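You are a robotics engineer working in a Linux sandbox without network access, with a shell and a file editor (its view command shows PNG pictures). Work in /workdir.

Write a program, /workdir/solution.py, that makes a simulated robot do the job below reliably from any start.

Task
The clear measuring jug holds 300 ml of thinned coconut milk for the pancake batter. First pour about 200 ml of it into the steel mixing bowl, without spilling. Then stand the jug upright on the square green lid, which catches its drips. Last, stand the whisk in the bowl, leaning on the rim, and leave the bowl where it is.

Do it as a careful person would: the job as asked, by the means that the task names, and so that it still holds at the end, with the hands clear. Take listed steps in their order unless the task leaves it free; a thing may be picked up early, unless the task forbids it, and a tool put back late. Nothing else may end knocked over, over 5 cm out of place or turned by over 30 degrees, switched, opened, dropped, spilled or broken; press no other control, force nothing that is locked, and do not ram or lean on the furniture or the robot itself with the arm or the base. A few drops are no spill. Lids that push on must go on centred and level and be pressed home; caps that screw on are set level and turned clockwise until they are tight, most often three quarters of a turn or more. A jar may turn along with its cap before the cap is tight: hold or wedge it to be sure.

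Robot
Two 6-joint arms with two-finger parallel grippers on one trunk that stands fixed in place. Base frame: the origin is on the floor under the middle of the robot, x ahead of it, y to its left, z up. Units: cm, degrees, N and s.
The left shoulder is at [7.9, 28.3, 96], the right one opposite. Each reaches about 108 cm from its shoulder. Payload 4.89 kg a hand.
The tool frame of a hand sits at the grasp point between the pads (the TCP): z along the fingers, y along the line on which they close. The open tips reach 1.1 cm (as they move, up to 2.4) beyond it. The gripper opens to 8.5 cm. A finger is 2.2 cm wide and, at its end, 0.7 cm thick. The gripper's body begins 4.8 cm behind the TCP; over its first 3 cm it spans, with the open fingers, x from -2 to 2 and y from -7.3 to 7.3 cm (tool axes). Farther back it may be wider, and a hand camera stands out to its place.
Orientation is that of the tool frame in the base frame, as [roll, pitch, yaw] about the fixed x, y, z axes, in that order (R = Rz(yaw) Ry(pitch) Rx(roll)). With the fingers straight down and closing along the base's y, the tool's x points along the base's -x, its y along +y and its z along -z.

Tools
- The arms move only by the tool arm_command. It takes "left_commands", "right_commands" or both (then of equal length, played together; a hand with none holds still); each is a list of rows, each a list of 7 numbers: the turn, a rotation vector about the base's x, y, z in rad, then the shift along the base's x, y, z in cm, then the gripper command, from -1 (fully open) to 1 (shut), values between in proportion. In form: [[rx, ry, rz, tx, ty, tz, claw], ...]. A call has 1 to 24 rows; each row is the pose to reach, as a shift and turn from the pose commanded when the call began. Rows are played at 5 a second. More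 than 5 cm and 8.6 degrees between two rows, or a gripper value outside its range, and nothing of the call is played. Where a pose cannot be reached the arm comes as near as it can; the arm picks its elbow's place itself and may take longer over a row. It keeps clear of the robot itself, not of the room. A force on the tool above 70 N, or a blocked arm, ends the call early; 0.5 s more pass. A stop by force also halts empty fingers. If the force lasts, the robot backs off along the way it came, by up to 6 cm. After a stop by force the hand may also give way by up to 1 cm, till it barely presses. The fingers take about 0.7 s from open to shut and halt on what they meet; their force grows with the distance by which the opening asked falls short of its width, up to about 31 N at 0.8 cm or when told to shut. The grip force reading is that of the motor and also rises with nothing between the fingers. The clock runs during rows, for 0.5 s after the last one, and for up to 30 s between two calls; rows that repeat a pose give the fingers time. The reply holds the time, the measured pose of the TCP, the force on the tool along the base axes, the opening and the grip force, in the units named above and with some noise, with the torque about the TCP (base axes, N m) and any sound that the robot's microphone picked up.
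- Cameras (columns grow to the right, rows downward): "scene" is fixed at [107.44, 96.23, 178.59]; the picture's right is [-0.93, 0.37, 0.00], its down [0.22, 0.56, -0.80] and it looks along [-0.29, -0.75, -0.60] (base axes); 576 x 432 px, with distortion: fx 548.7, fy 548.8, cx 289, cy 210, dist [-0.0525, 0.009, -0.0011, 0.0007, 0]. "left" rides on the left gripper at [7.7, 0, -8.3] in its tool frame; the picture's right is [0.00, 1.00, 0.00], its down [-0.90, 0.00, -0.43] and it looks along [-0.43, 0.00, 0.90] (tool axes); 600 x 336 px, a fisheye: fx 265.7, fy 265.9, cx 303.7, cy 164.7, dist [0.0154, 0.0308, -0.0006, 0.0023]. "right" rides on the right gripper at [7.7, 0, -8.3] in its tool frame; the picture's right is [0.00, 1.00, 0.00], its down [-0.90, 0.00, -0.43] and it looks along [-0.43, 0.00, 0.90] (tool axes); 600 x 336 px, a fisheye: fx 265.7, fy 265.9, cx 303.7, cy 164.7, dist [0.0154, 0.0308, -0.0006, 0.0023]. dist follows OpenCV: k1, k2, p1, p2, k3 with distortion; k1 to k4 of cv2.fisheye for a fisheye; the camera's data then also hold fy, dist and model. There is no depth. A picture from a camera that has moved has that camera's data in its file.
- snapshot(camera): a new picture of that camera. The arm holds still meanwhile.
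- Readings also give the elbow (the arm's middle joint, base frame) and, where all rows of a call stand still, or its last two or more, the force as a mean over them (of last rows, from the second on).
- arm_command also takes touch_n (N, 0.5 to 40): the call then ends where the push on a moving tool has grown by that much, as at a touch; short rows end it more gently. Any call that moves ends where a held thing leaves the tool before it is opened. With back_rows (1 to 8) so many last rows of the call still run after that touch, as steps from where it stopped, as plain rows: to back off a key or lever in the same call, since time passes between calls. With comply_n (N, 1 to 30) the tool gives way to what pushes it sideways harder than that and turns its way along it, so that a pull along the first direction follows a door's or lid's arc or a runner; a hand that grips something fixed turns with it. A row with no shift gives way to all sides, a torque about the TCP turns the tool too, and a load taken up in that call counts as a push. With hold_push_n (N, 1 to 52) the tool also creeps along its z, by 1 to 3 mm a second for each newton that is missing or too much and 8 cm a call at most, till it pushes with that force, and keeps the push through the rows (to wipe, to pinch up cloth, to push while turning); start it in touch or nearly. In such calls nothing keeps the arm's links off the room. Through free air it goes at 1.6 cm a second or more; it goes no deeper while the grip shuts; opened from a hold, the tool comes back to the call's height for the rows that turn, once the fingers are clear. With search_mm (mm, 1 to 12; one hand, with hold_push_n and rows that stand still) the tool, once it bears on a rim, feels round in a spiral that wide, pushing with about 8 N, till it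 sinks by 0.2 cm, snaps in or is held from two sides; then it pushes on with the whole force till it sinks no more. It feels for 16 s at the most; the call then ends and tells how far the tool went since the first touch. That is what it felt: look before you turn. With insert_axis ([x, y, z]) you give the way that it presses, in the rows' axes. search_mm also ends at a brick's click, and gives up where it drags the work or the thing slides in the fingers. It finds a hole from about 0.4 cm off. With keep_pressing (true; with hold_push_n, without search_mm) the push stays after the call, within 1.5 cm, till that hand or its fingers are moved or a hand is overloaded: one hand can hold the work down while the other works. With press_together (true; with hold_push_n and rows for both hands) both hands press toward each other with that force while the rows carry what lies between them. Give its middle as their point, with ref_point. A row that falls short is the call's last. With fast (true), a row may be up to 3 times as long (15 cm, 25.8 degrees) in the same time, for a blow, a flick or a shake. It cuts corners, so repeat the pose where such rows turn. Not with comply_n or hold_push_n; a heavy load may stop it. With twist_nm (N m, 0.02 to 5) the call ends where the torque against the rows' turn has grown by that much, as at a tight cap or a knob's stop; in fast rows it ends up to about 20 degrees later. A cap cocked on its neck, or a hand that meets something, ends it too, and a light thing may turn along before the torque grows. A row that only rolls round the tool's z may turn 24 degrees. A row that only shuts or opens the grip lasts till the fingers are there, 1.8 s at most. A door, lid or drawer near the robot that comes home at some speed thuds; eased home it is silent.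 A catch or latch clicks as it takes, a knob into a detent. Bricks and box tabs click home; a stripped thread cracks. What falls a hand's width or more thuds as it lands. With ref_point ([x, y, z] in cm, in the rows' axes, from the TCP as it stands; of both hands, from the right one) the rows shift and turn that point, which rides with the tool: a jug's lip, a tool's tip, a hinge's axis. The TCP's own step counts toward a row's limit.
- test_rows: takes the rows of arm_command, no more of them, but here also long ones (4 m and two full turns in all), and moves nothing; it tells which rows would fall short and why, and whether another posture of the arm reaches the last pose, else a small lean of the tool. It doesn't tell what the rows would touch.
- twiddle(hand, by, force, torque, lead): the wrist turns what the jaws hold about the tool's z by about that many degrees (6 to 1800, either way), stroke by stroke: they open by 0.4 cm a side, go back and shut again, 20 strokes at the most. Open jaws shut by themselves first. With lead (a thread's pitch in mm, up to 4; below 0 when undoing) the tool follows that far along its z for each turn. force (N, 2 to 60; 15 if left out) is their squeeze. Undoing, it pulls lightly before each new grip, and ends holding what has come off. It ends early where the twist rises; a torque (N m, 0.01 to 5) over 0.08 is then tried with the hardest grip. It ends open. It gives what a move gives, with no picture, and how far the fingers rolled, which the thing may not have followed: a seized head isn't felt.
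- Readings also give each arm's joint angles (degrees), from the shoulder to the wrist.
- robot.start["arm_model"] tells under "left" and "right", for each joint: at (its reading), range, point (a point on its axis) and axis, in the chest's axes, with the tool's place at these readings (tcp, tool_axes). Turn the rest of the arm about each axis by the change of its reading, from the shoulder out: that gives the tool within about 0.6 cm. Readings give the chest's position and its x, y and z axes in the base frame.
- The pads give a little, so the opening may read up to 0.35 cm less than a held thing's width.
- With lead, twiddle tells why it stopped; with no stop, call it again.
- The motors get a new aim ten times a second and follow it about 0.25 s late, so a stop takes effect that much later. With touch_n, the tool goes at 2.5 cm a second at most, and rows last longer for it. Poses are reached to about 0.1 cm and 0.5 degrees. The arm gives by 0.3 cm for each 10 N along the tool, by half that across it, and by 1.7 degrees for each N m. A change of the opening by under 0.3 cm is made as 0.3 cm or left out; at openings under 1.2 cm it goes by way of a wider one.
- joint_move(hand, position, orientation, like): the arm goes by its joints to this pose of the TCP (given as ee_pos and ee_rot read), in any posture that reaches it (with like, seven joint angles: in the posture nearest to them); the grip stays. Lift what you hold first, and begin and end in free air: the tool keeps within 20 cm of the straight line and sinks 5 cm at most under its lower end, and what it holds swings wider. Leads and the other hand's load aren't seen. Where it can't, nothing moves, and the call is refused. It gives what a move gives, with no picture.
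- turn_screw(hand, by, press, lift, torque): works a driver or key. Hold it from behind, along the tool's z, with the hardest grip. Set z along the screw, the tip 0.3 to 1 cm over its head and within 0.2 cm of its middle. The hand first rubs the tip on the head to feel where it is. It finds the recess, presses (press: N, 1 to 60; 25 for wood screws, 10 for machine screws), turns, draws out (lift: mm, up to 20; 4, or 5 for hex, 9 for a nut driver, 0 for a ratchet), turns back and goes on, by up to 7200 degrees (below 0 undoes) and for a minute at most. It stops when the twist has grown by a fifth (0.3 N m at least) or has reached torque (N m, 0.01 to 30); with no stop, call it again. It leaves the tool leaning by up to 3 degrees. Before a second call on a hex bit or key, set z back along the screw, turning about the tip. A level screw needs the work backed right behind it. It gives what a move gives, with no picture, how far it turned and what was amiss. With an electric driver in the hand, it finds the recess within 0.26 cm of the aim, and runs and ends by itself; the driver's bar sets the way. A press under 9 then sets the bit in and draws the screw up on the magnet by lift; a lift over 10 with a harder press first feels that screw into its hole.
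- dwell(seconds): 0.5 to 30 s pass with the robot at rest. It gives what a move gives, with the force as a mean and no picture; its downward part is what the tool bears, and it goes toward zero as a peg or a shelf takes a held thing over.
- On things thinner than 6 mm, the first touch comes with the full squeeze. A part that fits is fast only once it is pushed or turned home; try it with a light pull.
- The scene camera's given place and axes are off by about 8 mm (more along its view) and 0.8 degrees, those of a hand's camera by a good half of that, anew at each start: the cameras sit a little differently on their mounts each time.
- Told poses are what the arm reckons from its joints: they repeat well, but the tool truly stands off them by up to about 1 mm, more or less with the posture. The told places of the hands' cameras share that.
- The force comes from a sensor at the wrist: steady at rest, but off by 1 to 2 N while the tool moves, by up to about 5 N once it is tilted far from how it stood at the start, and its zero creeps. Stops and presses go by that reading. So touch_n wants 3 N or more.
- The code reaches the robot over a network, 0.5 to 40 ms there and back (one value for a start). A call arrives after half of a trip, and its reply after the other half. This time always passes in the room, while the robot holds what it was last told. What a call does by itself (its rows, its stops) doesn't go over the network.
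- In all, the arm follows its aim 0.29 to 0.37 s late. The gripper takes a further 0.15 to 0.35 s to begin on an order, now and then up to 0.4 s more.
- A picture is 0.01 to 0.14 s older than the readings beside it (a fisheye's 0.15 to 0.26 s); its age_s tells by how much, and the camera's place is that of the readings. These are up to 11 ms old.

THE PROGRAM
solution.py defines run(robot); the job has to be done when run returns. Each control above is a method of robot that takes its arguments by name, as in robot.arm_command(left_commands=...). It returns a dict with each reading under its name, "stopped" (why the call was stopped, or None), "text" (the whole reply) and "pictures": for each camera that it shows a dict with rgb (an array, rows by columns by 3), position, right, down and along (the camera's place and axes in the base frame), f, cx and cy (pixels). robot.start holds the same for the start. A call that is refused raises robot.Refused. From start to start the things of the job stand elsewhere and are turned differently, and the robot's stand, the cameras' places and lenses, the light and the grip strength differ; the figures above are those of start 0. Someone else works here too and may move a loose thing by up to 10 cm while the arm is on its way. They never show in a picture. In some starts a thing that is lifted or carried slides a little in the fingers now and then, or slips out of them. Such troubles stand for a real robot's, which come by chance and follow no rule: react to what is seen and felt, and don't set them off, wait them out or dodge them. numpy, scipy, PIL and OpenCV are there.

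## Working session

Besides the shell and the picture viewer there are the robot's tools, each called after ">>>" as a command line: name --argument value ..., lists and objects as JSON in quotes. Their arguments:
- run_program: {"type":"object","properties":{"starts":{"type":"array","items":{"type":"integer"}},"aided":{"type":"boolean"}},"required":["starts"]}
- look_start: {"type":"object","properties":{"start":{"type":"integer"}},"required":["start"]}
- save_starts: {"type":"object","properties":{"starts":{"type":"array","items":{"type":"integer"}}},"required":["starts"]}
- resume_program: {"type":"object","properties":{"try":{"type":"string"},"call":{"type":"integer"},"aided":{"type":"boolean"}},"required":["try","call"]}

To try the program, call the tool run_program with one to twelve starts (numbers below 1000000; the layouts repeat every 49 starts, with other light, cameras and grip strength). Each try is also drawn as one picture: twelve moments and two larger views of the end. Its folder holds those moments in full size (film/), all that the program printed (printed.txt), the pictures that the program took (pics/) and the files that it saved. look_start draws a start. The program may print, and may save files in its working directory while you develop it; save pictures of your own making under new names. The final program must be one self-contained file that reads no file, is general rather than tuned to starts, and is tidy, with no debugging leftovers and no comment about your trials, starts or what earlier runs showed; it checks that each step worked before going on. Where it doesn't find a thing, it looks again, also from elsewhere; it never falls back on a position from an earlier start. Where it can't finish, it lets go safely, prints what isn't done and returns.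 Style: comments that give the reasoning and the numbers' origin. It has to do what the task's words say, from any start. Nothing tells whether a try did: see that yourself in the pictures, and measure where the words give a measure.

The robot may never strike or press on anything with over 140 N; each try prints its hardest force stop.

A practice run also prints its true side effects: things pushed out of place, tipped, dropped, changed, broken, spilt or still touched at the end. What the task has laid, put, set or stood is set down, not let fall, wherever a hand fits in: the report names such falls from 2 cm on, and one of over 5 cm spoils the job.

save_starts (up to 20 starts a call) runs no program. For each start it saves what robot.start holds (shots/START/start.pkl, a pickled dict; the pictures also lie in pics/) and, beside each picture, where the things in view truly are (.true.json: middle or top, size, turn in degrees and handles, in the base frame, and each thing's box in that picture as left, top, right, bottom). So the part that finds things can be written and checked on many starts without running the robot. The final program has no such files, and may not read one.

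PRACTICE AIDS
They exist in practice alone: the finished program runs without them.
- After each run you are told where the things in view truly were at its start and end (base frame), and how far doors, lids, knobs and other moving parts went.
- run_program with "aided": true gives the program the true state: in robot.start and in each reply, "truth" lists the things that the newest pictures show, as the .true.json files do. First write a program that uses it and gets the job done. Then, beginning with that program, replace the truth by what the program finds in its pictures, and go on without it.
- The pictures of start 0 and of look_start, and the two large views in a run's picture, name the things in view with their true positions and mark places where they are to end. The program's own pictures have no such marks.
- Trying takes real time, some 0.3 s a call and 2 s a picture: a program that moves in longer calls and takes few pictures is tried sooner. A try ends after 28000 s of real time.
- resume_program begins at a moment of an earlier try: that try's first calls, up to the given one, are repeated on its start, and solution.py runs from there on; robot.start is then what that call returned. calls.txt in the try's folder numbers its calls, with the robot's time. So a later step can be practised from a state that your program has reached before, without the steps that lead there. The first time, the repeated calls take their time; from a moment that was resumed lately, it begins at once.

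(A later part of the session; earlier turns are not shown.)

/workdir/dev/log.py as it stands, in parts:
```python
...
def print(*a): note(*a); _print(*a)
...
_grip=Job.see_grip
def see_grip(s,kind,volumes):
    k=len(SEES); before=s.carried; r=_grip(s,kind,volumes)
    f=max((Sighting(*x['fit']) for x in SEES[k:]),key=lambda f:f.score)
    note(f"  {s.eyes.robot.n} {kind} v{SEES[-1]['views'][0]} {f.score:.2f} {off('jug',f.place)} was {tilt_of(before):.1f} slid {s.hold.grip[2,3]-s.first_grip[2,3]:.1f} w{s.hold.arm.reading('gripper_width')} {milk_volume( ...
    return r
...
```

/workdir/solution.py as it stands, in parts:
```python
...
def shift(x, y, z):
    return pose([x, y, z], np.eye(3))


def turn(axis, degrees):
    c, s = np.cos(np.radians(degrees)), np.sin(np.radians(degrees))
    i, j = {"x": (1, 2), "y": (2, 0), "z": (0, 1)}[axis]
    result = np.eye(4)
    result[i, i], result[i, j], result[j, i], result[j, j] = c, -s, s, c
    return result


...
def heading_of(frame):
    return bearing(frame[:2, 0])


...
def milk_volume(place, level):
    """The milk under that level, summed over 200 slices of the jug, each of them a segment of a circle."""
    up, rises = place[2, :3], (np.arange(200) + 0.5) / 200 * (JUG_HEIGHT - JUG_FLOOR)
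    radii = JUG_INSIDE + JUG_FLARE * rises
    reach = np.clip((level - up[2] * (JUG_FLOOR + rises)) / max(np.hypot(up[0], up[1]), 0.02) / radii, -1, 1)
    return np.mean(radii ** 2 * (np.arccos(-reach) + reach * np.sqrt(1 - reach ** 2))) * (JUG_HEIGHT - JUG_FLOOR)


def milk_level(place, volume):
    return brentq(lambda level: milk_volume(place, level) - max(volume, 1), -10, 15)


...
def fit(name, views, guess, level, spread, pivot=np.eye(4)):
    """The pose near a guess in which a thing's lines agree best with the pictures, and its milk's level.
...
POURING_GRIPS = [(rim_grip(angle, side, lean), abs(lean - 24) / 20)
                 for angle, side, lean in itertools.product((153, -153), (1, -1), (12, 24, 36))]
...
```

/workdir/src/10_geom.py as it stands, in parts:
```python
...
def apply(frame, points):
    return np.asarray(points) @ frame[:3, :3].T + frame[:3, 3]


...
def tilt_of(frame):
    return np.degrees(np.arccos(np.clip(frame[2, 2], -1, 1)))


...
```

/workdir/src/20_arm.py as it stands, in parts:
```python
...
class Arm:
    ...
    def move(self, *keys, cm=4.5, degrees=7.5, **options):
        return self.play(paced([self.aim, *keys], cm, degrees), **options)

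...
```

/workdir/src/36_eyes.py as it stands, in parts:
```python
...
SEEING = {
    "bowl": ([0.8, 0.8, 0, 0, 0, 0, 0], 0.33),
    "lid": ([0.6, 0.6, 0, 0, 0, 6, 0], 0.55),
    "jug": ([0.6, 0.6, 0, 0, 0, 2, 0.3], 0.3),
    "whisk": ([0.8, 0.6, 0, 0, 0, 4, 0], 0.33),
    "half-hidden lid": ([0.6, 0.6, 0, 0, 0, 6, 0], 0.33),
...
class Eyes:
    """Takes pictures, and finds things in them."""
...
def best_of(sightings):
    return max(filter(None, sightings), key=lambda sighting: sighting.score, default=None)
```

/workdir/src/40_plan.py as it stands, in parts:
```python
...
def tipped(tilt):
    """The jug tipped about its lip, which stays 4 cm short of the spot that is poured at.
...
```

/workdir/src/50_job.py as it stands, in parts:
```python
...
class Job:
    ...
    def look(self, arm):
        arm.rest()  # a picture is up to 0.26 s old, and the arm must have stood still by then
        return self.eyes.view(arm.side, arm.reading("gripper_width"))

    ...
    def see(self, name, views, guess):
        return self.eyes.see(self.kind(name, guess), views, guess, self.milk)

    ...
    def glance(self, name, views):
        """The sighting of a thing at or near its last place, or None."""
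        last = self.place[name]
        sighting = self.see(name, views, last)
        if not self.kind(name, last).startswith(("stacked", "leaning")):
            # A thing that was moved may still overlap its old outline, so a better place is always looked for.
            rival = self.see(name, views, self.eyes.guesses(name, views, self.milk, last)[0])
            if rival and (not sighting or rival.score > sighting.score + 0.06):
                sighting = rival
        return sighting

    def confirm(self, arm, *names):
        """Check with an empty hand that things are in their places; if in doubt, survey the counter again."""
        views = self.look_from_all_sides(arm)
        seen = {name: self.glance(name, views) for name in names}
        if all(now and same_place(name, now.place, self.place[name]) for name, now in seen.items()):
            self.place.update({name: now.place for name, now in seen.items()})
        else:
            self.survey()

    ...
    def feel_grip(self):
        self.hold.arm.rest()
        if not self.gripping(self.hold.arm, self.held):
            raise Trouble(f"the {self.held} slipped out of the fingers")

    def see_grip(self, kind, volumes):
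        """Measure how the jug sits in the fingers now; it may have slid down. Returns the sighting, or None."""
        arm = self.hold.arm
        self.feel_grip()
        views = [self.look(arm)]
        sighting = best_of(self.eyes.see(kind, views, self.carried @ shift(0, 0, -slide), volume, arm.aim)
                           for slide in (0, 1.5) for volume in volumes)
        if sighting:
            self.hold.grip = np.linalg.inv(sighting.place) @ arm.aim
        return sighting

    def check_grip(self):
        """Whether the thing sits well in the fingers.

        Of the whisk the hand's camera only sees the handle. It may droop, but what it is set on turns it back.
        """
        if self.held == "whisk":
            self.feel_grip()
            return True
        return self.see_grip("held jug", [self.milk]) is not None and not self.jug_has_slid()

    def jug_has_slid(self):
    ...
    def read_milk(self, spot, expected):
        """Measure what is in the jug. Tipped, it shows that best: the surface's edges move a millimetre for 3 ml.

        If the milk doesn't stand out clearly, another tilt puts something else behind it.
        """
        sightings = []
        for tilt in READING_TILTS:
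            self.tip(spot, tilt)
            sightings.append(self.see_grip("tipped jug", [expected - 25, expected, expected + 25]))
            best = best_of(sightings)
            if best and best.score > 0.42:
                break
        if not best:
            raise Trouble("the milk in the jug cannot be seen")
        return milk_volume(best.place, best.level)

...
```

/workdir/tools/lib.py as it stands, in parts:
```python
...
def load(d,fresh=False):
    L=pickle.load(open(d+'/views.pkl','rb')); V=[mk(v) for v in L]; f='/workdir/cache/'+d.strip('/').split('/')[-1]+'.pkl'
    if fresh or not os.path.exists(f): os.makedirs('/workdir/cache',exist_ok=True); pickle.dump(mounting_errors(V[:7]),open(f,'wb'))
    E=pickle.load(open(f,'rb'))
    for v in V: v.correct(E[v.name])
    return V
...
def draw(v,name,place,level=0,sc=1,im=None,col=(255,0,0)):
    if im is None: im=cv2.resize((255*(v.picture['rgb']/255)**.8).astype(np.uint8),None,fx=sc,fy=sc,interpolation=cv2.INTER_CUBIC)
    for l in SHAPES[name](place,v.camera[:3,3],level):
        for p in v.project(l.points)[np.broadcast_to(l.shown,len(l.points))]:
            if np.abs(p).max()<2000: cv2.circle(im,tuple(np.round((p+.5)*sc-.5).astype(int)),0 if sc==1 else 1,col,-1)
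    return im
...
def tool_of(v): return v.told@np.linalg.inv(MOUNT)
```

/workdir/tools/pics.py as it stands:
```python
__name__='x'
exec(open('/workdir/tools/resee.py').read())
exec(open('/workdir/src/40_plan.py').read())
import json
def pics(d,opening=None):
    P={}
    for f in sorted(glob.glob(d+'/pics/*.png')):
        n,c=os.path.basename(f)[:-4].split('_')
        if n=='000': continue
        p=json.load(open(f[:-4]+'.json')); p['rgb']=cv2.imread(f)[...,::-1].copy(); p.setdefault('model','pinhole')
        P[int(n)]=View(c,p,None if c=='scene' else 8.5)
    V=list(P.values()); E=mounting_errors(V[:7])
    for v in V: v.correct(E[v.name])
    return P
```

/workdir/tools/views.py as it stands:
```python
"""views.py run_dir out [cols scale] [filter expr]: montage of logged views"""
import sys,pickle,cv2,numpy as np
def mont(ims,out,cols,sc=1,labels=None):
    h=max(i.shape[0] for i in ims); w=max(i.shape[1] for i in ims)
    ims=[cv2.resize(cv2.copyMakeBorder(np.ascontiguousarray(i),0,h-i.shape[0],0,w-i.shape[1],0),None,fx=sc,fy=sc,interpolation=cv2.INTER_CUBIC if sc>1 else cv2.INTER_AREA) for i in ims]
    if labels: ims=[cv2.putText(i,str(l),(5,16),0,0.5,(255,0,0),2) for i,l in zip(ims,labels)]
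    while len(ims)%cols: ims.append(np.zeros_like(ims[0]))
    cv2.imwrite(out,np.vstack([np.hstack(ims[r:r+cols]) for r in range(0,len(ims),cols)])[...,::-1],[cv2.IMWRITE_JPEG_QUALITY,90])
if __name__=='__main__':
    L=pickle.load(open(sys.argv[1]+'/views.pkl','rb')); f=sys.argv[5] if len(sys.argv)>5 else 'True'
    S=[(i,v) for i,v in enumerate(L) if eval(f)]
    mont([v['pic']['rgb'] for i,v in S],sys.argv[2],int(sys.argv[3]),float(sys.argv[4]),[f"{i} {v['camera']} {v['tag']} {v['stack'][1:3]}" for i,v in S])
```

```bash
cd /workdir; cat > tools/swsum.py <<'E'
exec(open('/workdir/tools/lib.py').read())
R=sum((pickle.load(open(f,'rb')) for f in sys.argv[1:]),[])
def sw(r,P): return Rotation.from_matrix((np.linalg.inv(r['tool'])@P@np.linalg.inv(r['base'])@r['tool'])[:3,:3]).as_rotvec(degrees=True)
def e(r,o):
    t=r['truth']; return np.linalg.norm(apply(o[4],[-.63,0,6.25])-t['centre']), tilt_of(o[4])-t['tilt']
A=[];B=[];n=0
for r in R:
    a=max((o for o in r['out'] if o[0]==0),key=lambda o:o[3]); b=max(r['out'],key=lambda o:o[3])
    A.append(e(r,a)); B.append(e(r,b)); 
    if abs(sw(r,b[4])[1])>6 or abs(sw(r,a[4])[1]-sw(r,b[4])[1])>3 or abs(a[5]-b[5])>10 or A[-1][0]>.9:
        print(r['d'][5:],r['i'],r['kind'],f'narrow {a[3]:.2f} sw {sw(r,a[4])[1]:.1f} err {np.array(A[-1])} {a[5]:.0f}ml | wide {b[0]} {b[3]:.2f} sw {sw(r,b[4])[1]:.1f} err {np.array(B[-1])} {b[5]:.0f}ml')
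A=np.abs(A);B=np.abs(B); print(len(R),np.percentile(A,[50,90,99],axis=0).T,np.percentile(B,[50,90,99],axis=0).T)
E
python3 tools/swsum.py /tmp/sw1.pkl /tmp/sw2.pkl
```

```text
026_start52 48 held jug narrow 0.53 sw 6.7 err [0.31 0.63] 108ml | wide 0 0.53 sw 6.7 err [0.31 0.63] 108ml
026_start58 29 tipped jug narrow 0.60 sw 0.0 err [0.44 0.14] 115ml | wide 12 0.63 sw 1.2 err [ 0.39 -1.46] 129ml
027_start58 28 tipped jug narrow 0.64 sw 0.5 err [ 0.39 -0.61] 166ml | wide -12 0.65 sw -0.6 err [0.4  0.64] 154ml
027_start65 37 held jug narrow 0.53 sw -1.0 err [0.92 0.81] 84ml | wide 0 0.53 sw -1.0 err [0.92 0.81] 84ml
027_start74 27 tipped jug narrow 0.52 sw 0.5 err [ 0.27 -0.96] 283ml | wide -12 0.53 sw -1.6 err [ 0.75 -3.37] 349ml
027_start85 28 held jug narrow 0.60 sw 0.4 err [ 0.47 -0.29] 313ml | wide 12 0.60 sw 1.9 err [0.55 1.12] 302ml
024_start55 11 held jug narrow 0.48 sw -0.5 err [ 0.11 -1.48] 321ml | wide -12 0.49 sw -2.0 err [0.59 0.58] 299ml
024_start57 14 tipped jug narrow 0.55 sw 7.7 err [ 0.29 -1.34] 290ml | wide 0 0.55 sw 7.7 err [ 0.29 -1.34] 290ml
024_start59 14 tipped jug narrow 0.58 sw -0.8 err [ 0.24 -1.66] 301ml | wide -12 0.59 sw -0.6 err [ 0.59 -2.44] 329ml
024_start68 14 tipped jug narrow 0.52 sw -0.6 err [0.37 1.52] 291ml | wide -12 0.54 sw -2.3 err [ 0.35 -0.92] 309ml
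024_start68 50 held jug narrow 0.48 sw 0.5 err [ 0.11 -0.51] 96ml | wide -12 0.49 sw -4.3 err [1.05 5.36] 102ml
024_start73 34 held jug narrow 0.67 sw -0.5 err [0.46 0.64] 105ml | wide 12 0.68 sw 0.3 err [0.21 0.91] 116ml
028_start72 14 tipped jug narrow 0.68 sw 6.5 err [ 0.43 -1.64] 301ml | wide 12 0.68 sw 7.5 err [ 0.49 -3.01] 305ml
028_start72 26 tipped jug narrow 0.52 sw 7.6 err [ 0.32 -2.71] 116ml | wide 12 0.52 sw 7.7 err [ 0.29 -2.63] 116ml
028_start79 34 held jug narrow 0.49 sw 0.0 err [0.36 0.05] 107ml | wide -12 0.49 sw -0.9 err [ 0.83 -0.97] 89ml
028_start81 10 held jug narrow 0.61 sw 4.9 err [ 0.08 -0.28] 303ml | wide 12 0.61 sw 6.2 err [0.08 0.64] 297ml
021_start61 11 held jug narrow 0.54 sw -0.5 err [0.33 2.79] 294ml | wide 12 0.54 sw -0.2 err [0.21 2.84] 283ml
021_start87 22 held jug narrow 0.51 sw 0.2 err [0.22 0.22] 282ml | wide -12 0.51 sw -0.8 err [ 0.53 -1.03] 313ml
339 [[0.28 0.46 0.78]
 [0.71 1.83 3.61]] [[0.29 0.5  0.83]
 [0.81 2.13 3.64]]
```

```bash
cd /workdir; for s in 786824 948583; do echo == $s; grep -n "" runs/033_start$s/calls.txt | awk '{printf "%s:%s ", $2,substr($4,1,3)}' | cut -c1-3000; echo; ls runs/033_start$s/pics | grep png | tr '\n' ' '; echo; done; python3 - <<'E'
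import cv2,numpy as np
T=[]
for s,fs in (('786824',['07_177s','08_204s','09_242s','11_315s']),('948583',['07_174s','08_219s','09_272s','11_345s'])):
    row=[]
    for f in fs:
        im=cv2.imread(f'runs/033_start{s}/film/{f}.png'); im=cv2.resize(im,(480,int(im.shape[0]*480/im.shape[1]))); cv2.putText(im,s+' '+f,(5,20),0,.6,(0,0,255),2); row.append(im)
    T.append(np.hstack(row))
cv2.imwrite('v/q5.png',np.vstack(T))
E
```

```text
== 786824
2.7:arm 4.9:arm 5.9:dwe 5.9:sna 8.5:arm 9.6:dwe 9.6:sna 12.6:arm 14.4:arm 15.4:dwe 15.4:sna 18.9:arm 20.5:arm 23.4:arm 24.5:dwe 24.5:sna 27.1:arm 28.1:dwe 28.1:sna 31.2:arm 33.0:arm 34.0:dwe 34.0:sna 34.0:sna 56.6:arm 59.6:arm 62.6:arm 65.0:arm 66.0:dwe 66.0:sna 66.1:sna 66.1:sna 68.8:arm 72.9:arm 74.5:arm 76.0:arm 77.0:dwe 78.0:dwe 78.0:sna 79.9:arm 82.1:arm 83.7:arm 84.7:dwe 85.7:dwe 85.7:sna 87.4:arm 89.3:arm 91.2:arm 92.8:arm 93.8:dwe 93.8:sna 93.8:sna 93.8:sna 99.4:arm 102.4:arm 105.5:arm 106.9:arm 107.9:dwe 107.9:sna 107.9:sna 107.9:sna 110.9:arm 114.9:arm 116.7:arm 118.1:arm 119.1:dwe 120.2:dwe 120.2:sna 122.0:arm 125.0:arm 126.0:dwe 126.0:sna 126.1:sna 126.1:sna 127.7:arm 128.9:arm 130.6:arm 131.6:dwe 132.6:dwe 132.6:sna 134.4:dwe 134.4:sna 134.4:sna 134.5:sna 136.4:arm 141.0:arm 145.5:dwe 147.3:arm 148.3:dwe 149.3:dwe 149.3:sna 151.2:dwe 151.2:sna 151.3:sna 151.3:sna 153.3:arm 156.6:arm 161.1:dwe 163.1:arm 164.1:dwe 165.1:dwe 165.1:sna 167.0:dwe 167.0:sna 167.0:sna 167.0:sna 169.3:arm 172.1:arm 176.6:dwe 178.6:arm 179.7:dwe 180.7:dwe 180.7:sna 183.1:arm 184.1:arm 189.7:arm 190.7:dwe 190.7:sna 190.7:sna 190.7:sna 192.9:arm 194.5:arm 195.5:dwe 196.5:dwe 196.5:sna 198.2:arm 199.9:arm 201.6:arm 203.2:arm 204.2:dwe 204.2:sna 204.2:sna 204.2:sna 206.7:arm 209.9:arm 213.1:arm 214.1:dwe 214.1:sna 214.1:sna 214.2:sna 216.4:arm 220.4:arm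 222.2:arm 223.4:arm 224.4:dwe 229.7:arm 231.9:arm 234.7:arm 235.7:dwe 235.7:sna 238.4:arm 239.4:dwe 239.4:sna 242.4:arm 244.2:arm 245.3:dwe 245.3:sna 248.7:arm 250.3:arm 254.0:arm 255.0:dwe 255.0:sna 258.5:arm 259.5:dwe 259.5:sna 262.6:arm 264.4:arm 265.4:dwe 265.4:sna 265.4:sna 274.4:arm 277.6:arm 279.2:arm 280.2:dwe 280.2:sna 280.2:sna 280.3:sna 282.4:arm 286.5:arm 288.3:arm 289.7:arm 290.7:dwe 292.3:arm 295.7:arm 296.7:dwe 296.7:sna 296.8:sna 296.8:sna 298.4:arm 300.0:arm 301.0:dwe 302.2:arm 303.8:arm 305.6:arm 307.4:arm 308.4:dwe 308.4:sna 308.5:sna 308.5:sna 313.5:arm 315.3:arm 

000_left.png 000_right.png 000_scene.png 005_right.png 008_right.png 013_right.png 020_left.png 023_left.png 028_left.png 029_scene.png 037_left.png 038_right.png 039_scene.png 048_left.png 055_left.png 062_left.png 063_right.png 064_scene.png 072_left.png 073_right.png 074_scene.png 082_left.png 087_left.png 088_right.png 089_scene.png 095_left.png 098_left.png 099_right.png 100_scene.png 108_left.png 110_left.png 111_right.png 112_scene.png 120_left.png 122_left.png 123_right.png 124_scene.png 132_left.png 138_left.png 139_right.png 140_scene.png 145_left.png 152_left.png 153_right.png 154_scene.png 159_left.png 160_right.png 161_scene.png 172_right.png 175_right.png 180_right.png 185_left.png 189_left.png 193_left.png 194_scene.png 200_left.png 201_right.png 202_scene.png 212_left.png 213_right.png 214_scene.png 223_left.png 224_right.png 225_scene.png 
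== 948583
2.7:arm 4.5:arm 5.5:dwe 5.5:sna 8.1:arm 9.1:dwe 9.1:sna 12.1:arm 13.9:arm 14.9:dwe 14.9:sna 18.4:arm 20.0:arm 22.9:arm 23.9:dwe 23.9:sna 26.6:arm 27.6:dwe 27.6:sna 30.6:arm 32.4:arm 33.4:dwe 33.4:sna 33.4:sna 55.4:arm 58.6:arm 61.7:arm 63.3:arm 64.3:dwe 64.3:sna 64.3:sna 64.3:sna 67.3:arm 71.3:arm 72.9:arm 74.3:arm 75.3:dwe 76.3:dwe 76.3:sna 78.3:arm 80.8:arm 81.8:dwe 81.8:sna 81.8:sna 81.8:sna 83.4:arm 84.9:arm 86.5:arm 87.5:dwe 88.5:dwe 88.5:sna 90.2:dwe 90.2:sna 90.2:sna 90.2:sna 92.1:arm 96.7:arm 101.2:dwe 103.0:arm 104.0:dwe 105.0:dwe 105.0:sna 107.1:arm 108.1:dwe 109.1:dwe 109.1:sna 111.1:arm 112.1:dwe 113.1:dwe 113.1:sna 114.9:dwe 114.9:sna 114.9:sna 114.9:sna 117.8:arm 120.8:arm 125.3:dwe 127.3:arm 128.3:dwe 129.3:dwe 129.3:sna 131.4:arm 132.4:dwe 133.4:dwe 133.4:sna 135.4:arm 136.4:dwe 137.4:dwe 137.4:sna 139.2:arm 140.2:arm 143.5:arm 146.7:arm 149.1:arm 150.1:dwe 150.1:sna 150.1:sna 150.1:sna 151.8:arm 153.4:arm 154.4:dwe 155.4:dwe 155.4:sna 157.1:arm 159.3:arm 160.9:arm 162.7:arm 163.7:dwe 163.8:sna 163.8:sna 163.8:sna 166.4:arm 169.6:arm 173.0:arm 174.0:dwe 174.0:sna 174.0:sna 174.1:sna 176.1:arm 180.1:arm 181.9:arm 183.2:arm 184.2:dwe 188.6:arm 190.8:arm 194.5:arm 195.5:dwe 195.5:sna 198.9:arm 199.9:dwe 199.9:sna 203.1:arm 205.1:arm 206.1:dwe 206.1:sna 209.5:arm 211.1:arm 214.8:arm 215.8:dwe 215.8:sna 219.3:arm 220.3:dwe 220.3:sna 223.3:arm 225.1:arm 226.1:dwe 226.1:sna 226.1:sna 235.4:arm 238.4:arm 241.4:arm 242.4:dwe 242.4:sna 242.4:sna 242.4:sna 244.4:arm 248.4:arm 250.2:arm 251.7:arm 252.7:dwe 257.1:arm 259.1:arm 262.8:arm 263.8:dwe 263.8:sna 266.5:arm 267.5:dwe 267.5:sna 270.5:arm 272.3:arm 273.3:dwe 273.3:sna 276.7:arm 278.4:arm 282.0:arm 283.0:dwe 283.0:sna 285.8:arm 286.8:dwe 286.8:sna 289.8:arm 291.6:arm 292.6:dwe 292.6:sna 292.6:sna 303.0:arm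 306.2:arm 309.0:arm 310.0:dwe 310.0:sna 310.0:sna 310.0:sna 312.1:arm 316.1:arm 318.1:arm 319.5:arm 320.5:dwe 322.1:arm 326.1:arm 327.1:dwe 327.1:sna 327.1:sna 327.1:sna 328.9:arm 330.4:arm 331.4:dwe 332.6:arm 334.3:arm 336.1:arm 337.9:arm 338.9:dwe 338.9:sna 338.9:sna 338.9:sna 343.5:arm 345.3:arm 

000_left.png 000_right.png 000_scene.png 005_right.png 008_right.png 013_right.png 020_left.png 023_left.png 028_left.png 029_scene.png 037_left.png 038_right.png 039_scene.png 047_left.png 053_left.png 054_right.png 055_scene.png 062_left.png 064_left.png 065_right.png 066_scene.png 075_left.png 080_left.png 084_left.png 087_left.png 088_right.png 089_scene.png 097_left.png 102_left.png 106_left.png 115_left.png 116_right.png 117_scene.png 122_left.png 129_left.png 130_right.png 131_scene.png 137_left.png 138_right.png 139_scene.png 151_right.png 154_right.png 159_right.png 164_left.png 168_left.png 172_left.png 173_scene.png 179_left.png 180_right.png 181_scene.png 192_right.png 195_right.png 200_right.png 205_left.png 209_left.png 213_left.png 214_scene.png 220_left.png 221_right.png 222_scene.png 232_left.png 233_right.png 234_scene.png 243_left.png 244_right.png 245_scene.png 
```

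View /workdir/v/q5.png

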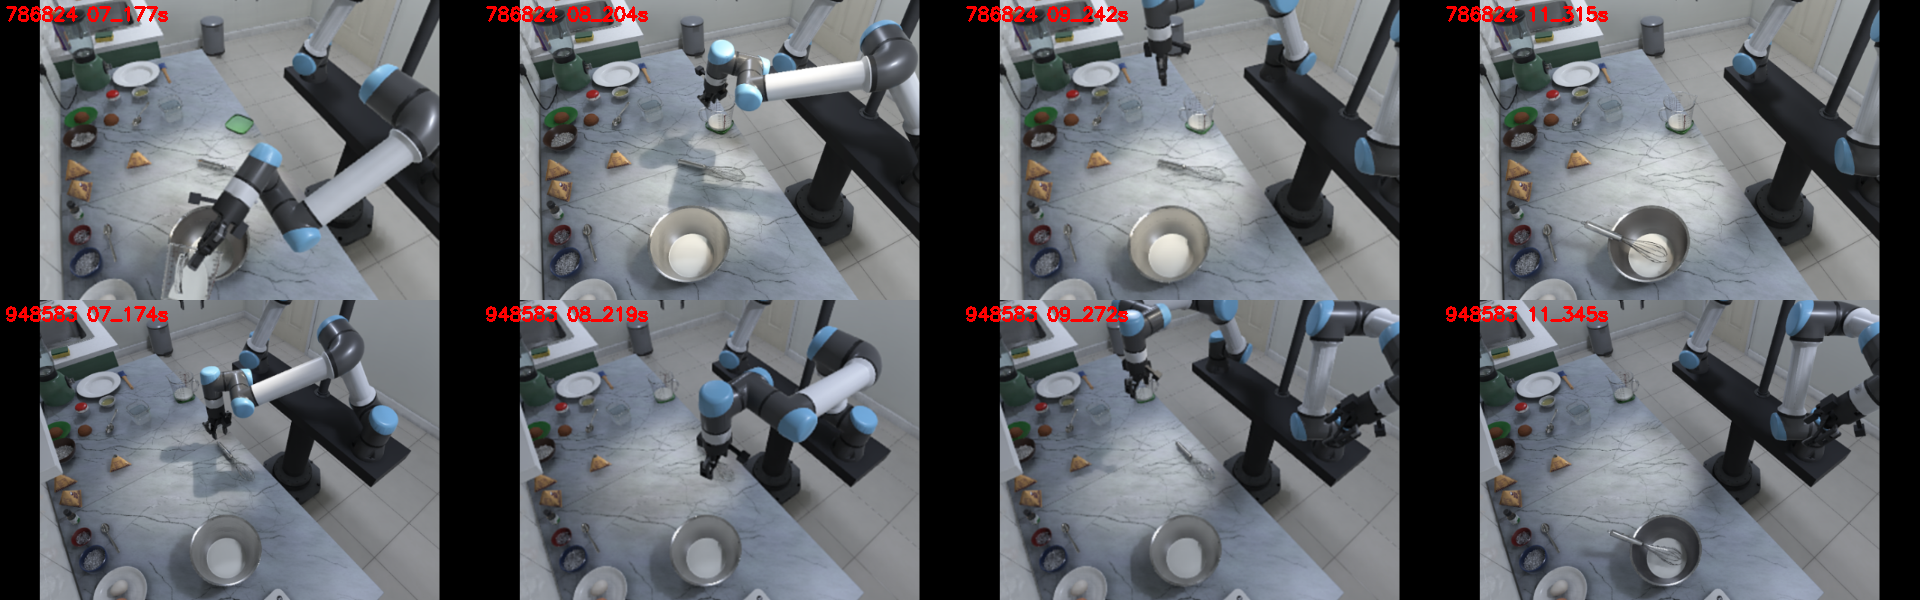

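```bash
cd /workdir; cp -r src src_v33; cp solution.py solution_v33.py; python3 - <<'E'
import re
p='src/50_job.py'; s=open(p).read()
old=s[s.index("        last = self.place[name]\n        sighting = self.see(name, views, last)"):s.index("    def confirm(")]
new='''        last = self.place[name]
        sighting = self.see(name, views, last)
        if self.kind(name, last).startswith(("stacked", "leaning")):
            return sighting
        # A thing that was moved may still overlap its old outline, so a better place is always looked for.
        return unless_beaten(sighting, self.see(name, views, self.eyes.guesses(name, views, self.milk, last)[0]))

'''
s=s.replace(old,new)
old=s[s.index("    def see_grip("):s.index("    def check_grip(")]
new='''    def see_grip(self, kind, volumes):
        """Measure how the jug sits in the fingers now. Returns the sighting, or None.

        It may have slid down, or swung about the pinch until its wall runs along the leaning pads.
        """
        arm = self.hold.arm
        self.feel_grip()
        views = [self.look(arm)]

        def seen(swings, grip):
            guesses = (arm.aim @ turn("y", swing) @ np.linalg.inv(grip) @ shift(0, 0, -slide)
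                       for swing in swings for slide in (0, 1.5))
            return best_of(self.eyes.see(kind, views, guess, volume, arm.aim)
                           for guess in guesses for volume in volumes)

        sighting = unless_beaten(seen([0], self.hold.grip), seen([-12, 12, 24], self.hold.grip))
        if sighting:
            self.hold.grip = np.linalg.inv(sighting.place) @ arm.aim
        return sighting

'''
s=s.replace(old,new)
open(p,'w').write(s)
p='src/36_eyes.py'; s=open(p).read()
s+='''

def unless_beaten(expected, rival):
    """The sighting where a thing was expected, unless another is better by more than two fits differ by chance."""
    return rival if rival and (not expected or rival.score > expected.score + 0.06) else expected
'''
open(p,'w').write(s)
E
cat > tools/swing.py <<'E'
exec(open('/workdir/tools/pics.py').read())
d='runs/033_start504179'
P=pics(d)
for n in P:
    if P[n].name=='left' and 49<=n<=110: P[n].opening=0.5
E=Eyes(None)
v=P[49]; tool=tool_of(v)
for k,(g,_) in enumerate(POURING_GRIPS):
    s=E.see('held jug',[v],tool@np.linalg.inv(g),300,tool); print(k,s and round(s.score,2),s and round(heading_of(s.place)),end='; ')
print()
g0=POURING_GRIPS[int(sys.argv[1])][0]
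def rel(s,tool):
    D=np.linalg.inv(tool)@s.place@g0
    return f'{s.score:.2f} t{D[:3,3]} r{Rotation.from_matrix(D[:3,:3]).as_rotvec(degrees=True)} tilt {tilt_of(s.place):.1f} {milk_volume(s.place,s.level):.0f}ml'
grip=g0; ims=[]
for n,kind,vols in [(49,'held jug',[300]),(58,'held jug',[300]),(67,'tipped jug',[275,300,325]),(80,'tipped jug',[145,170,195]),(92,'tipped jug',[90,115,140]),(110,'held jug',[107])]:
    v=P[n]; tool=tool_of(v)
    def seen(sw): return best_of(fit('jug',[v],guess,milk_level(guess,vol),SEEING[kind][0],np.linalg.inv(guess)@tool) for a in sw for sl in (0,1.5) for guess in [tool@turn('y',a)@np.linalg.inv(grip)@shift(0,0,-sl)] for vol in vols)
    t=time.process_time(); s=seen([0]); ws={a:seen([a]) for a in (-12,12,24)}; w=best_of(ws.values()); t=time.process_time()-t
    print(n,f'{t:.1f}s prog',rel(s,tool)); [print('    ',a,rel(x,tool)) for a,x in ws.items()]
    b=unless_beaten(s,w); grip=np.linalg.inv(b.place)@tool
    im=draw(v,'jug',s.place,s.level,2); draw(v,'jug',b.place,b.level,2,im,(0,255,0)); im=np.ascontiguousarray(im[100:672,440:1140,::-1]); cv2.putText(im,str(n),(5,20),0,.7,(0,0,255),2); ims.append(im)
cv2.imwrite('v/q4.png',np.vstack([np.hstack(ims[:3]),np.hstack(ims[3:6])]))
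E
python3 tools/swing.py 1 | head -1
```

```text
0 None None; 1 0.67 -33; 2 0.69 -34; 3 None None; 4 None None; 5 None None; 6 None None; 7 0.63 -88; 8 0.62 -88; 9 None None; 10 None None; 11 None None; 
```

```bash
cd /workdir; python3 tools/swing.py 7 | tail -n +2; python3 tools/swing.py 8 | tail -n +2
```

```text
49 2.0s prog 0.63 t[-0.3   0.02  0.07] r[ -0.13 -11.08   0.19] tilt 0.6 293ml
     -12 0.63 t[-0.32 -0.01  0.16] r[ -0.47 -11.31   0.21] tilt 0.4 299ml
     12 0.25 t[-0.84 -0.08  1.6 ] r[-4.    5.78 -1.73] tilt 18.0 286ml
     24 0.18 t[-0.68 -0.31  1.87] r[ 2.52 14.63  0.34] tilt 26.3 264ml
58 2.1s prog 0.53 t[-0.1   0.08  0.75] r[-0.4  -6.97  1.29] tilt 32.4 311ml
     -12 0.54 t[-0.14  0.06  0.87] r[-0.8  -7.33  1.07] tilt 31.8 320ml
     12 0.53 t[-0.14  0.09  0.71] r[-0.65 -6.12  1.1 ] tilt 32.6 302ml
     24 0.31 t[0.23 0.04 0.89] r[ 1.1  11.1  -1.52] tilt 44.9 309ml
67 6.1s prog 0.50 t[-0.29  0.02  1.07] r[-1.96 -7.11  0.66] tilt 42.7 306ml
     -12 0.51 t[-0.26  0.04  1.1 ] r[-1.87 -7.45  0.83] tilt 42.6 306ml
     12 0.50 t[-0.25  0.1   0.88] r[-1.64 -6.58  0.39] tilt 43.1 286ml
     24 0.37 t[-0.43 -0.45  2.91] r[ 6.   20.49  2.28] tilt 66.5 317ml
80 6.6s prog 0.57 t[0.   0.04 1.3 ] r[-3.18 -5.43  2.38] tilt 42.9 160ml
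     -12 0.57 t[0.04 0.08 1.3 ] r[-2.98 -5.96  2.42] tilt 42.9 159ml
     12 0.57 t[0.04 0.04 1.16] r[-2.64 -5.09  2.55] tilt 43.6 158ml
     24 0.30 t[-0.08 -0.13  3.1 ] r[ 0.75 23.38  1.03] tilt 63.5 332ml
92 6.4s prog 0.57 t[0.23 0.05 0.91] r[-1.75 -4.72  3.46] tilt 43.8 107ml
     -12 0.57 t[0.07 0.09 1.29] r[-2.83 -5.8   2.86] tilt 42.2 111ml
     12 0.57 t[0.15 0.03 0.99] r[-2.16 -4.44  3.37] tilt 43.6 108ml
     24 0.27 t[-0.1  -0.06  2.68] r[ 0.23 18.4   1.54] tilt 58.8 159ml
110 2.2s prog 0.31 t[-0.57  0.41  3.05] r[-6.25 -3.49  3.34] tilt 4.5 107ml
     -12 0.18 t[-0.78  0.07  1.33] r[ -2.84 -16.28   2.34] tilt 11.5 108ml
     12 0.51 t[0.46 0.07 1.79] r[-1.24 12.81  5.24] tilt 17.7 106ml
     24 0.50 t[ 0.39 -0.02  1.76] r[-1.4  13.52  4.79] tilt 18.4 109ml
49 2.0s prog 0.62 t[-0.16 -0.02 -0.05] r[-0.93  0.84 -0.04] tilt 0.8 298ml
     -12 0.60 t[ 0.14  0.1  -0.2 ] r[ 0.46 -0.75  0.74] tilt 1.2 300ml
     12 0.62 t[-0.2  -0.03 -0.18] r[-0.5   1.59 -0.18] tilt 1.4 294ml
     24 0.23 t[-0.66 -0.13  1.21] r[-4.68 18.1  -1.05] tilt 18.5 290ml
58 2.0s prog 0.53 t[0.09 0.07 0.44] r[-0.68  5.16  1.23] tilt 32.4 312ml
     -12 0.52 t[-0.06  0.11  0.73] r[-1.76  3.83  0.08] tilt 30.4 318ml
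     12 0.54 t[0.05 0.08 0.39] r[-0.86  5.88  1.  ] tilt 32.6 304ml
     24 0.32 t[ 0.39 -0.02  0.27] r[ 2.15 21.1  -0.56] tilt 44.1 303ml
67 5.9s prog 0.51 t[-0.08  0.    0.73] r[-2.09  4.73  0.31] tilt 42.5 306ml
     -12 0.51 t[-0.02  0.02  0.74] r[-1.93  4.58  0.64] tilt 42.7 307ml
     12 0.50 t[-0.05  0.11  0.54] r[-1.6   5.22  0.05] tilt 42.9 285ml
     24 0.36 t[-0.42 -0.41  2.52] r[ 5.52 32.23  2.84] tilt 66.1 322ml
80 6.4s prog 0.57 t[0.27 0.05 0.77] r[-2.63  6.86  2.43] tilt 43.8 157ml
     -12 0.58 t[0.29 0.06 0.82] r[-2.77  6.45  2.35] tilt 43.5 158ml
     12 0.56 t[0.2  0.02 0.85] r[-2.99  6.96  2.11] tilt 43.5 159ml
     24 0.31 t[-0.07 -0.12  2.72] r[ 1.01 35.88  0.89] tilt 64.0 323ml
92 5.7s prog 0.57 t[0.48 0.05 0.46] r[-1.74  7.44  3.54] tilt 44.3 106ml
     -12 0.57 t[0.33 0.05 0.78] r[-2.72  6.56  2.83] tilt 42.8 110ml
     12 0.57 t[0.36 0.03 0.58] r[-2.18  7.79  3.23] tilt 44.0 107ml
     24 0.27 t[ 1.04 -0.24  0.64] r[ 2.93 36.    3.54] tilt 65.2 283ml
110 1.9s prog 0.29 t[0.43 0.37 0.85] r[-3.03 10.34  2.99] tilt 3.4 105ml
     -12 0.23 t[ 1.01  0.26 -0.08] r[-4.93  4.45  6.33] tilt 2.5 100ml
     12 0.51 t[0.54 0.06 1.39] r[-1.82 24.77  5.17] tilt 17.7 106ml
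     24 0.50 t[ 0.47 -0.01  1.36] r[-1.82 25.51  4.58] tilt 18.4 108ml
```

View /workdir/v/q4.png

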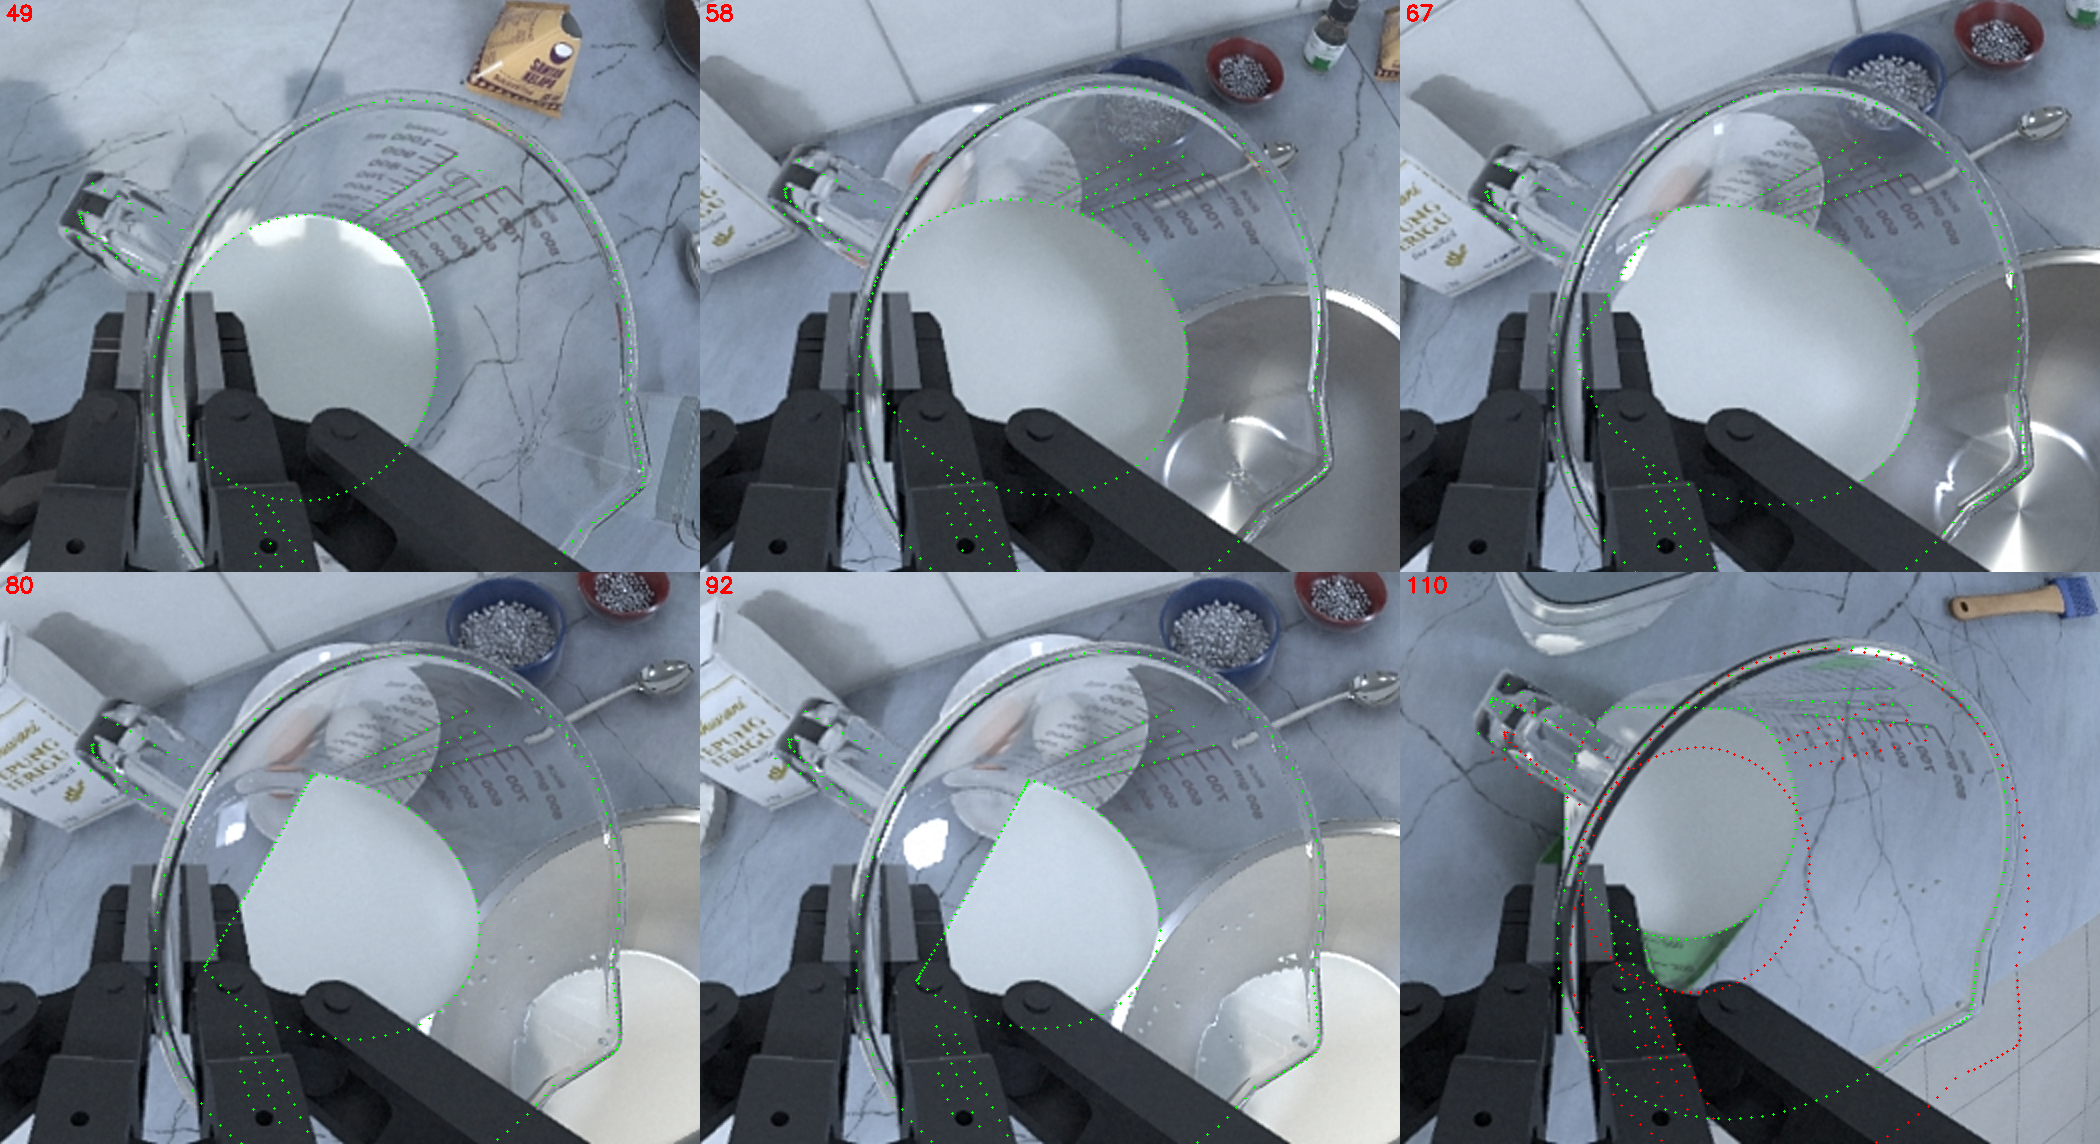

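```bash
cd /workdir; python3 - <<'E'
p='src/50_job.py'; s=open(p).read()
old=s[s.index("    def see_grip("):s.index("    def check_grip(")]
new='''    def see_grip(self, kind, milk, doubt=0):
        """Measure how the jug sits in the fingers now. Returns the sighting, or None.

        It may have slid down, or swung about the pinch. A fit finds its way from some 10 degrees off,
        so guesses 18 degrees to either side leave no gap.
        """
        arm = self.hold.arm
        self.feel_grip()
        views = [self.look(arm)]

        def seen(swings, volumes):
            guesses = (arm.aim @ turn("y", swing) @ np.linalg.inv(self.hold.grip) @ shift(0, 0, -slide)
                       for swing in swings for slide in (0, 1.5))
            return best_of(self.eyes.see(kind, views, guess, volume, arm.aim)
                           for guess in guesses for volume in volumes)

        sighting = unless_beaten(seen([0], np.unique([milk - doubt, milk, milk + doubt])), seen([-18, 18], [milk]))
        if sighting:
            self.hold.grip = np.linalg.inv(sighting.place) @ arm.aim
        return sighting

'''
s=s.replace(old,new)
s=s.replace('self.see_grip("held jug", [self.milk])','self.see_grip("held jug", self.milk)')
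s=s.replace('self.see_grip("tipped jug", [expected - 25, expected, expected + 25])','self.see_grip("tipped jug", expected, doubt=25)')
s=s.replace('''        arm = self.hold.arm
        arm.move(spot @ tipped(30) @ self.hold.grip, cm=2)
''','''        arm = self.hold.arm
        self.check_grip()  # a swing on the way here would add to the tilt
        arm.move(spot @ tipped(30) @ self.hold.grip, cm=2)
''')
open(p,'w').write(s)
p='dev/log.py'; s=open(p).read()
s=s.replace("def see_grip(s,kind,volumes):","def see_grip(s,kind,milk,doubt=0):").replace("r=_grip(s,kind,volumes)","r=_grip(s,kind,milk,doubt); volumes=[milk]")
open(p,'w').write(s)
E
diff -r src_v33 src; cat src/*.py > /tmp/cand.py; python3 -m pyflakes /tmp/cand.py 2>&1 | head; awk 'length>120' /tmp/cand.py | wc -l; sed -n 1,80p tools/fake.py
```

```text
diff -r src_v33/36_eyes.py src/36_eyes.py
53a54,58
> 
> 
> def unless_beaten(expected, rival):
>     """The sighting where a thing was expected, unless another is better by more than two fits differ by chance."""
>     return rival if rival and (not expected or rival.score > expected.score + 0.06) else expected
diff -r src_v33/50_job.py src/50_job.py
111,116c111,114
<         if not self.kind(name, last).startswith(("stacked", "leaning")):
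<             # A thing that was moved may still overlap its old outline, so a better place is always looked for.
<             rival = self.see(name, views, self.eyes.guesses(name, views, self.milk, last)[0])
<             if rival and (not sighting or rival.score > sighting.score + 0.06):
<                 sighting = rival
<         return sighting
---
>         if self.kind(name, last).startswith(("stacked", "leaning")):
>             return sighting
>         # A thing that was moved may still overlap its old outline, so a better place is always looked for.
>         return unless_beaten(sighting, self.see(name, views, self.eyes.guesses(name, views, self.milk, last)[0]))
180,181c178,183
<     def see_grip(self, kind, volumes):
<         """Measure how the jug sits in the fingers now; it may have slid down. Returns the sighting, or None."""
---
>     def see_grip(self, kind, milk, doubt=0):
>         """Measure how the jug sits in the fingers now. Returns the sighting, or None.
> 
>         It may have slid down, or swung about the pinch. A fit finds its way from some 10 degrees off,
>         so guesses 18 degrees to either side leave no gap.
>         """
185,186c187,194
<         sighting = best_of(self.eyes.see(kind, views, self.carried @ shift(0, 0, -slide), volume, arm.aim)
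<                            for slide in (0, 1.5) for volume in volumes)
---
> 
>         def seen(swings, volumes):
>             guesses = (arm.aim @ turn("y", swing) @ np.linalg.inv(self.hold.grip) @ shift(0, 0, -slide)
>                        for swing in swings for slide in (0, 1.5))
>             return best_of(self.eyes.see(kind, views, guess, volume, arm.aim)
>                            for guess in guesses for volume in volumes)
> 
>         sighting = unless_beaten(seen([0], np.unique([milk - doubt, milk, milk + doubt])), seen([-18, 18], [milk]))
199c207
<         return self.see_grip("held jug", [self.milk]) is not None and not self.jug_has_slid()
---
>         return self.see_grip("held jug", self.milk) is not None and not self.jug_has_slid()
317c325
<             sightings.append(self.see_grip("tipped jug", [expected - 25, expected, expected + 25]))
---
>             sightings.append(self.see_grip("tipped jug", expected, doubt=25))
329a338
>         self.check_grip()  # a swing on the way here would add to the tilt
python3.13: No module named pyflakes
0
"""dry run of the job with a fake robot: kinematics and logic only"""
import sys,json,pickle,time,traceback
src=''.join(open(f'/workdir/src/{f}').read() for f in ('00_head.py','10_geom.py','20_arm.py','30_view.py','32_shapes.py','34_fit.py','36_eyes.py','40_plan.py','50_job.py')); exec(src)
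NAMES={'jug':'measuring jug','bowl':'steel mixing bowl','lid':'green tub lid','whisk':'whisk'}
class Robot:
    def __init__(s,st):
        s.start=pickle.load(open(f'/workdir/shots/{st}/start.pkl','rb')); s.r=dict(s.start); s.t=0; s.calls=0; s.minroom=99; s.minx=999
    def arm_command(s,left_commands=None,right_commands=None,**kw):
        side='left' if left_commands else 'right'; rows=np.array(left_commands or right_commands); s.t+=len(rows)*.2+.5; s.calls+=1
        d=np.diff(np.r_[np.zeros((1,7)),rows],axis=0); assert np.linalg.norm(d[:,3:6],axis=1).max()<=5 and np.linalg.norm(d[:,:3],axis=1).max()<=.15
        arm=[a for a in job.arms if a.side==side][0]
        T=[pose(arm.aim[:3,3]+r[3:6],Rotation.from_rotvec(r[:3]).as_matrix()@arm.aim[:3,:3]) for r in rows]
        s.minroom=min(s.minroom,float(arm.model.room_along([arm.aim]+T)))
        if job.held: s.minx=min([s.minx]+[(t@np.linalg.inv(job.hold.grip))[0,3] for t in T])
        s.r=dict(s.r); s.r[side+'_gripper_width']=max((1-rows[-1][6])*4.25,2. if job.stage=='whisk' else .5); s.r['text']=''; s.r['stopped']=None; return s.r
    def dwell(s,seconds): s.t+=seconds; s.calls+=1; return s.r
Robot.Refused=KeyError; facing=lambda v,s:s.place; shows_in_most=lambda *a:True
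class Eyes:
    def __init__(s,robot): s.errors=1
    def view(s,*a): return None
    def see(s,kind,views,guess,milk,tool=None):
        if tool is not None: milk=job.milk
        return Sighting(guess,milk_level(guess,milk),1.)
    def guesses(s,name,views,milk,near=None): return [job.place.get(name,TRUE[name])]
rng=np.random.default_rng(int(sys.argv[1]) if len(sys.argv)>1 else 0); noise=float(sys.argv[2]) if len(sys.argv)>2 else 0
def jog(c):
    a=rng.uniform(0,6.28); return np.array(c[:2])+noise*np.array([np.cos(a),np.sin(a)])
_take=Job.take; _lower=Job.lower
def take(s,name,t):
    global o; s.stage=name; o+=f' | {name} {t.hold.arm.side[0].upper()} {t.room[0]:.1f} q6 {t.roll[0]:.0f}'; return _take(s,name,t)
def lower(s,goal,*a):
    global o; o+=f' ->q6 {s.hold.arm.joints[5]:.0f} {apart(goal,s.place[s.held]):.0f}cm {wrap(heading_of(goal)-heading_of(s.place[s.held])):.0f}'; return _lower(s,goal,*a)
Job.take=take; Job.lower=lower
for st in ([int(x) for x in sys.argv[3:]] or range(49)):
    th={}
    for c in ('scene','left','right'):
        for t in json.load(open(f'/workdir/shots/{st}/pics/000_{c}.true.json'))['things']: th.setdefault(t['name'],t)
    TRUE={k:standing(jog(th[v]['centre']),th[v]['yaw']+rng.uniform(-3,3)*noise) for k,v in NAMES.items()}; TRUE['jug']=TRUE['jug']@turn('z',181.5)@shift(.63,0,0)
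    if apart(TRUE['jug'],TRUE['bowl'])<21 or apart(TRUE['jug'],TRUE['lid'])<16 or min(np.linalg.norm(apply(TRUE['whisk'],[x,0,0])[:2]-TRUE[k][:2,3])-r for x in (-14,-7,0,7,14) for k,r in (('bowl',13),('lid',8),('jug',9)))<0: continue
    robot=Robot(st); job=Job(robot); job.stage=''; o=''; t0=time.time()
    try:
        job.survey(); job.pour(); job.stand_jug(); job.stand_whisk(); job.withdraw(); assert not job.undone(),job.undone()
    except Trouble as e: o+=' !!! '+str(e)+' '+str([f.name for f in traceback.extract_tb(e.__traceback__)][1:])
    print(f'{st:2d} {robot.t:.0f}s {robot.calls} room {robot.minroom:.1f} edge {robot.minx-min(t[0,3] for t in TRUE.values()):.0f} cpu {time.time()-t0:.1f}'+o)
```

```bash
cd /workdir; cat src/*.py > solution.py; md5sum solution.py; timeout 560 python3 tools/fake.py > /tmp/fake.txt 2>&1; wc -l /tmp/fake.txt; grep -c '!!!' /tmp/fake.txt; tail -3 /tmp/fake.txt
```

```text
026c2fd2af0ad3a851bd96c1eab84353  solution.py
49 /tmp/fake.txt
0
46 182s 115 room 1.8 edge 0 cpu 3.9 | jug R 8.6 q6 134 ->q6 23 0cm 98 | jug R 1.8 q6 -115 ->q6 -160 37cm 15 | whisk L 6.8 q6 -87 ->q6 -84 29cm 37
47 139s 90 room 1.8 edge -2 cpu 1.7 | jug L 2.1 q6 166 ->q6 143 40cm -46 | whisk L 2.8 q6 104 ->q6 53 38cm -43
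48 138s 90 room 3.3 edge -2 cpu 1.9 | jug L 4.0 q6 127 ->q6 110 44cm -44 | whisk L 4.5 q6 -41 ->q6 -46 41cm 17
```

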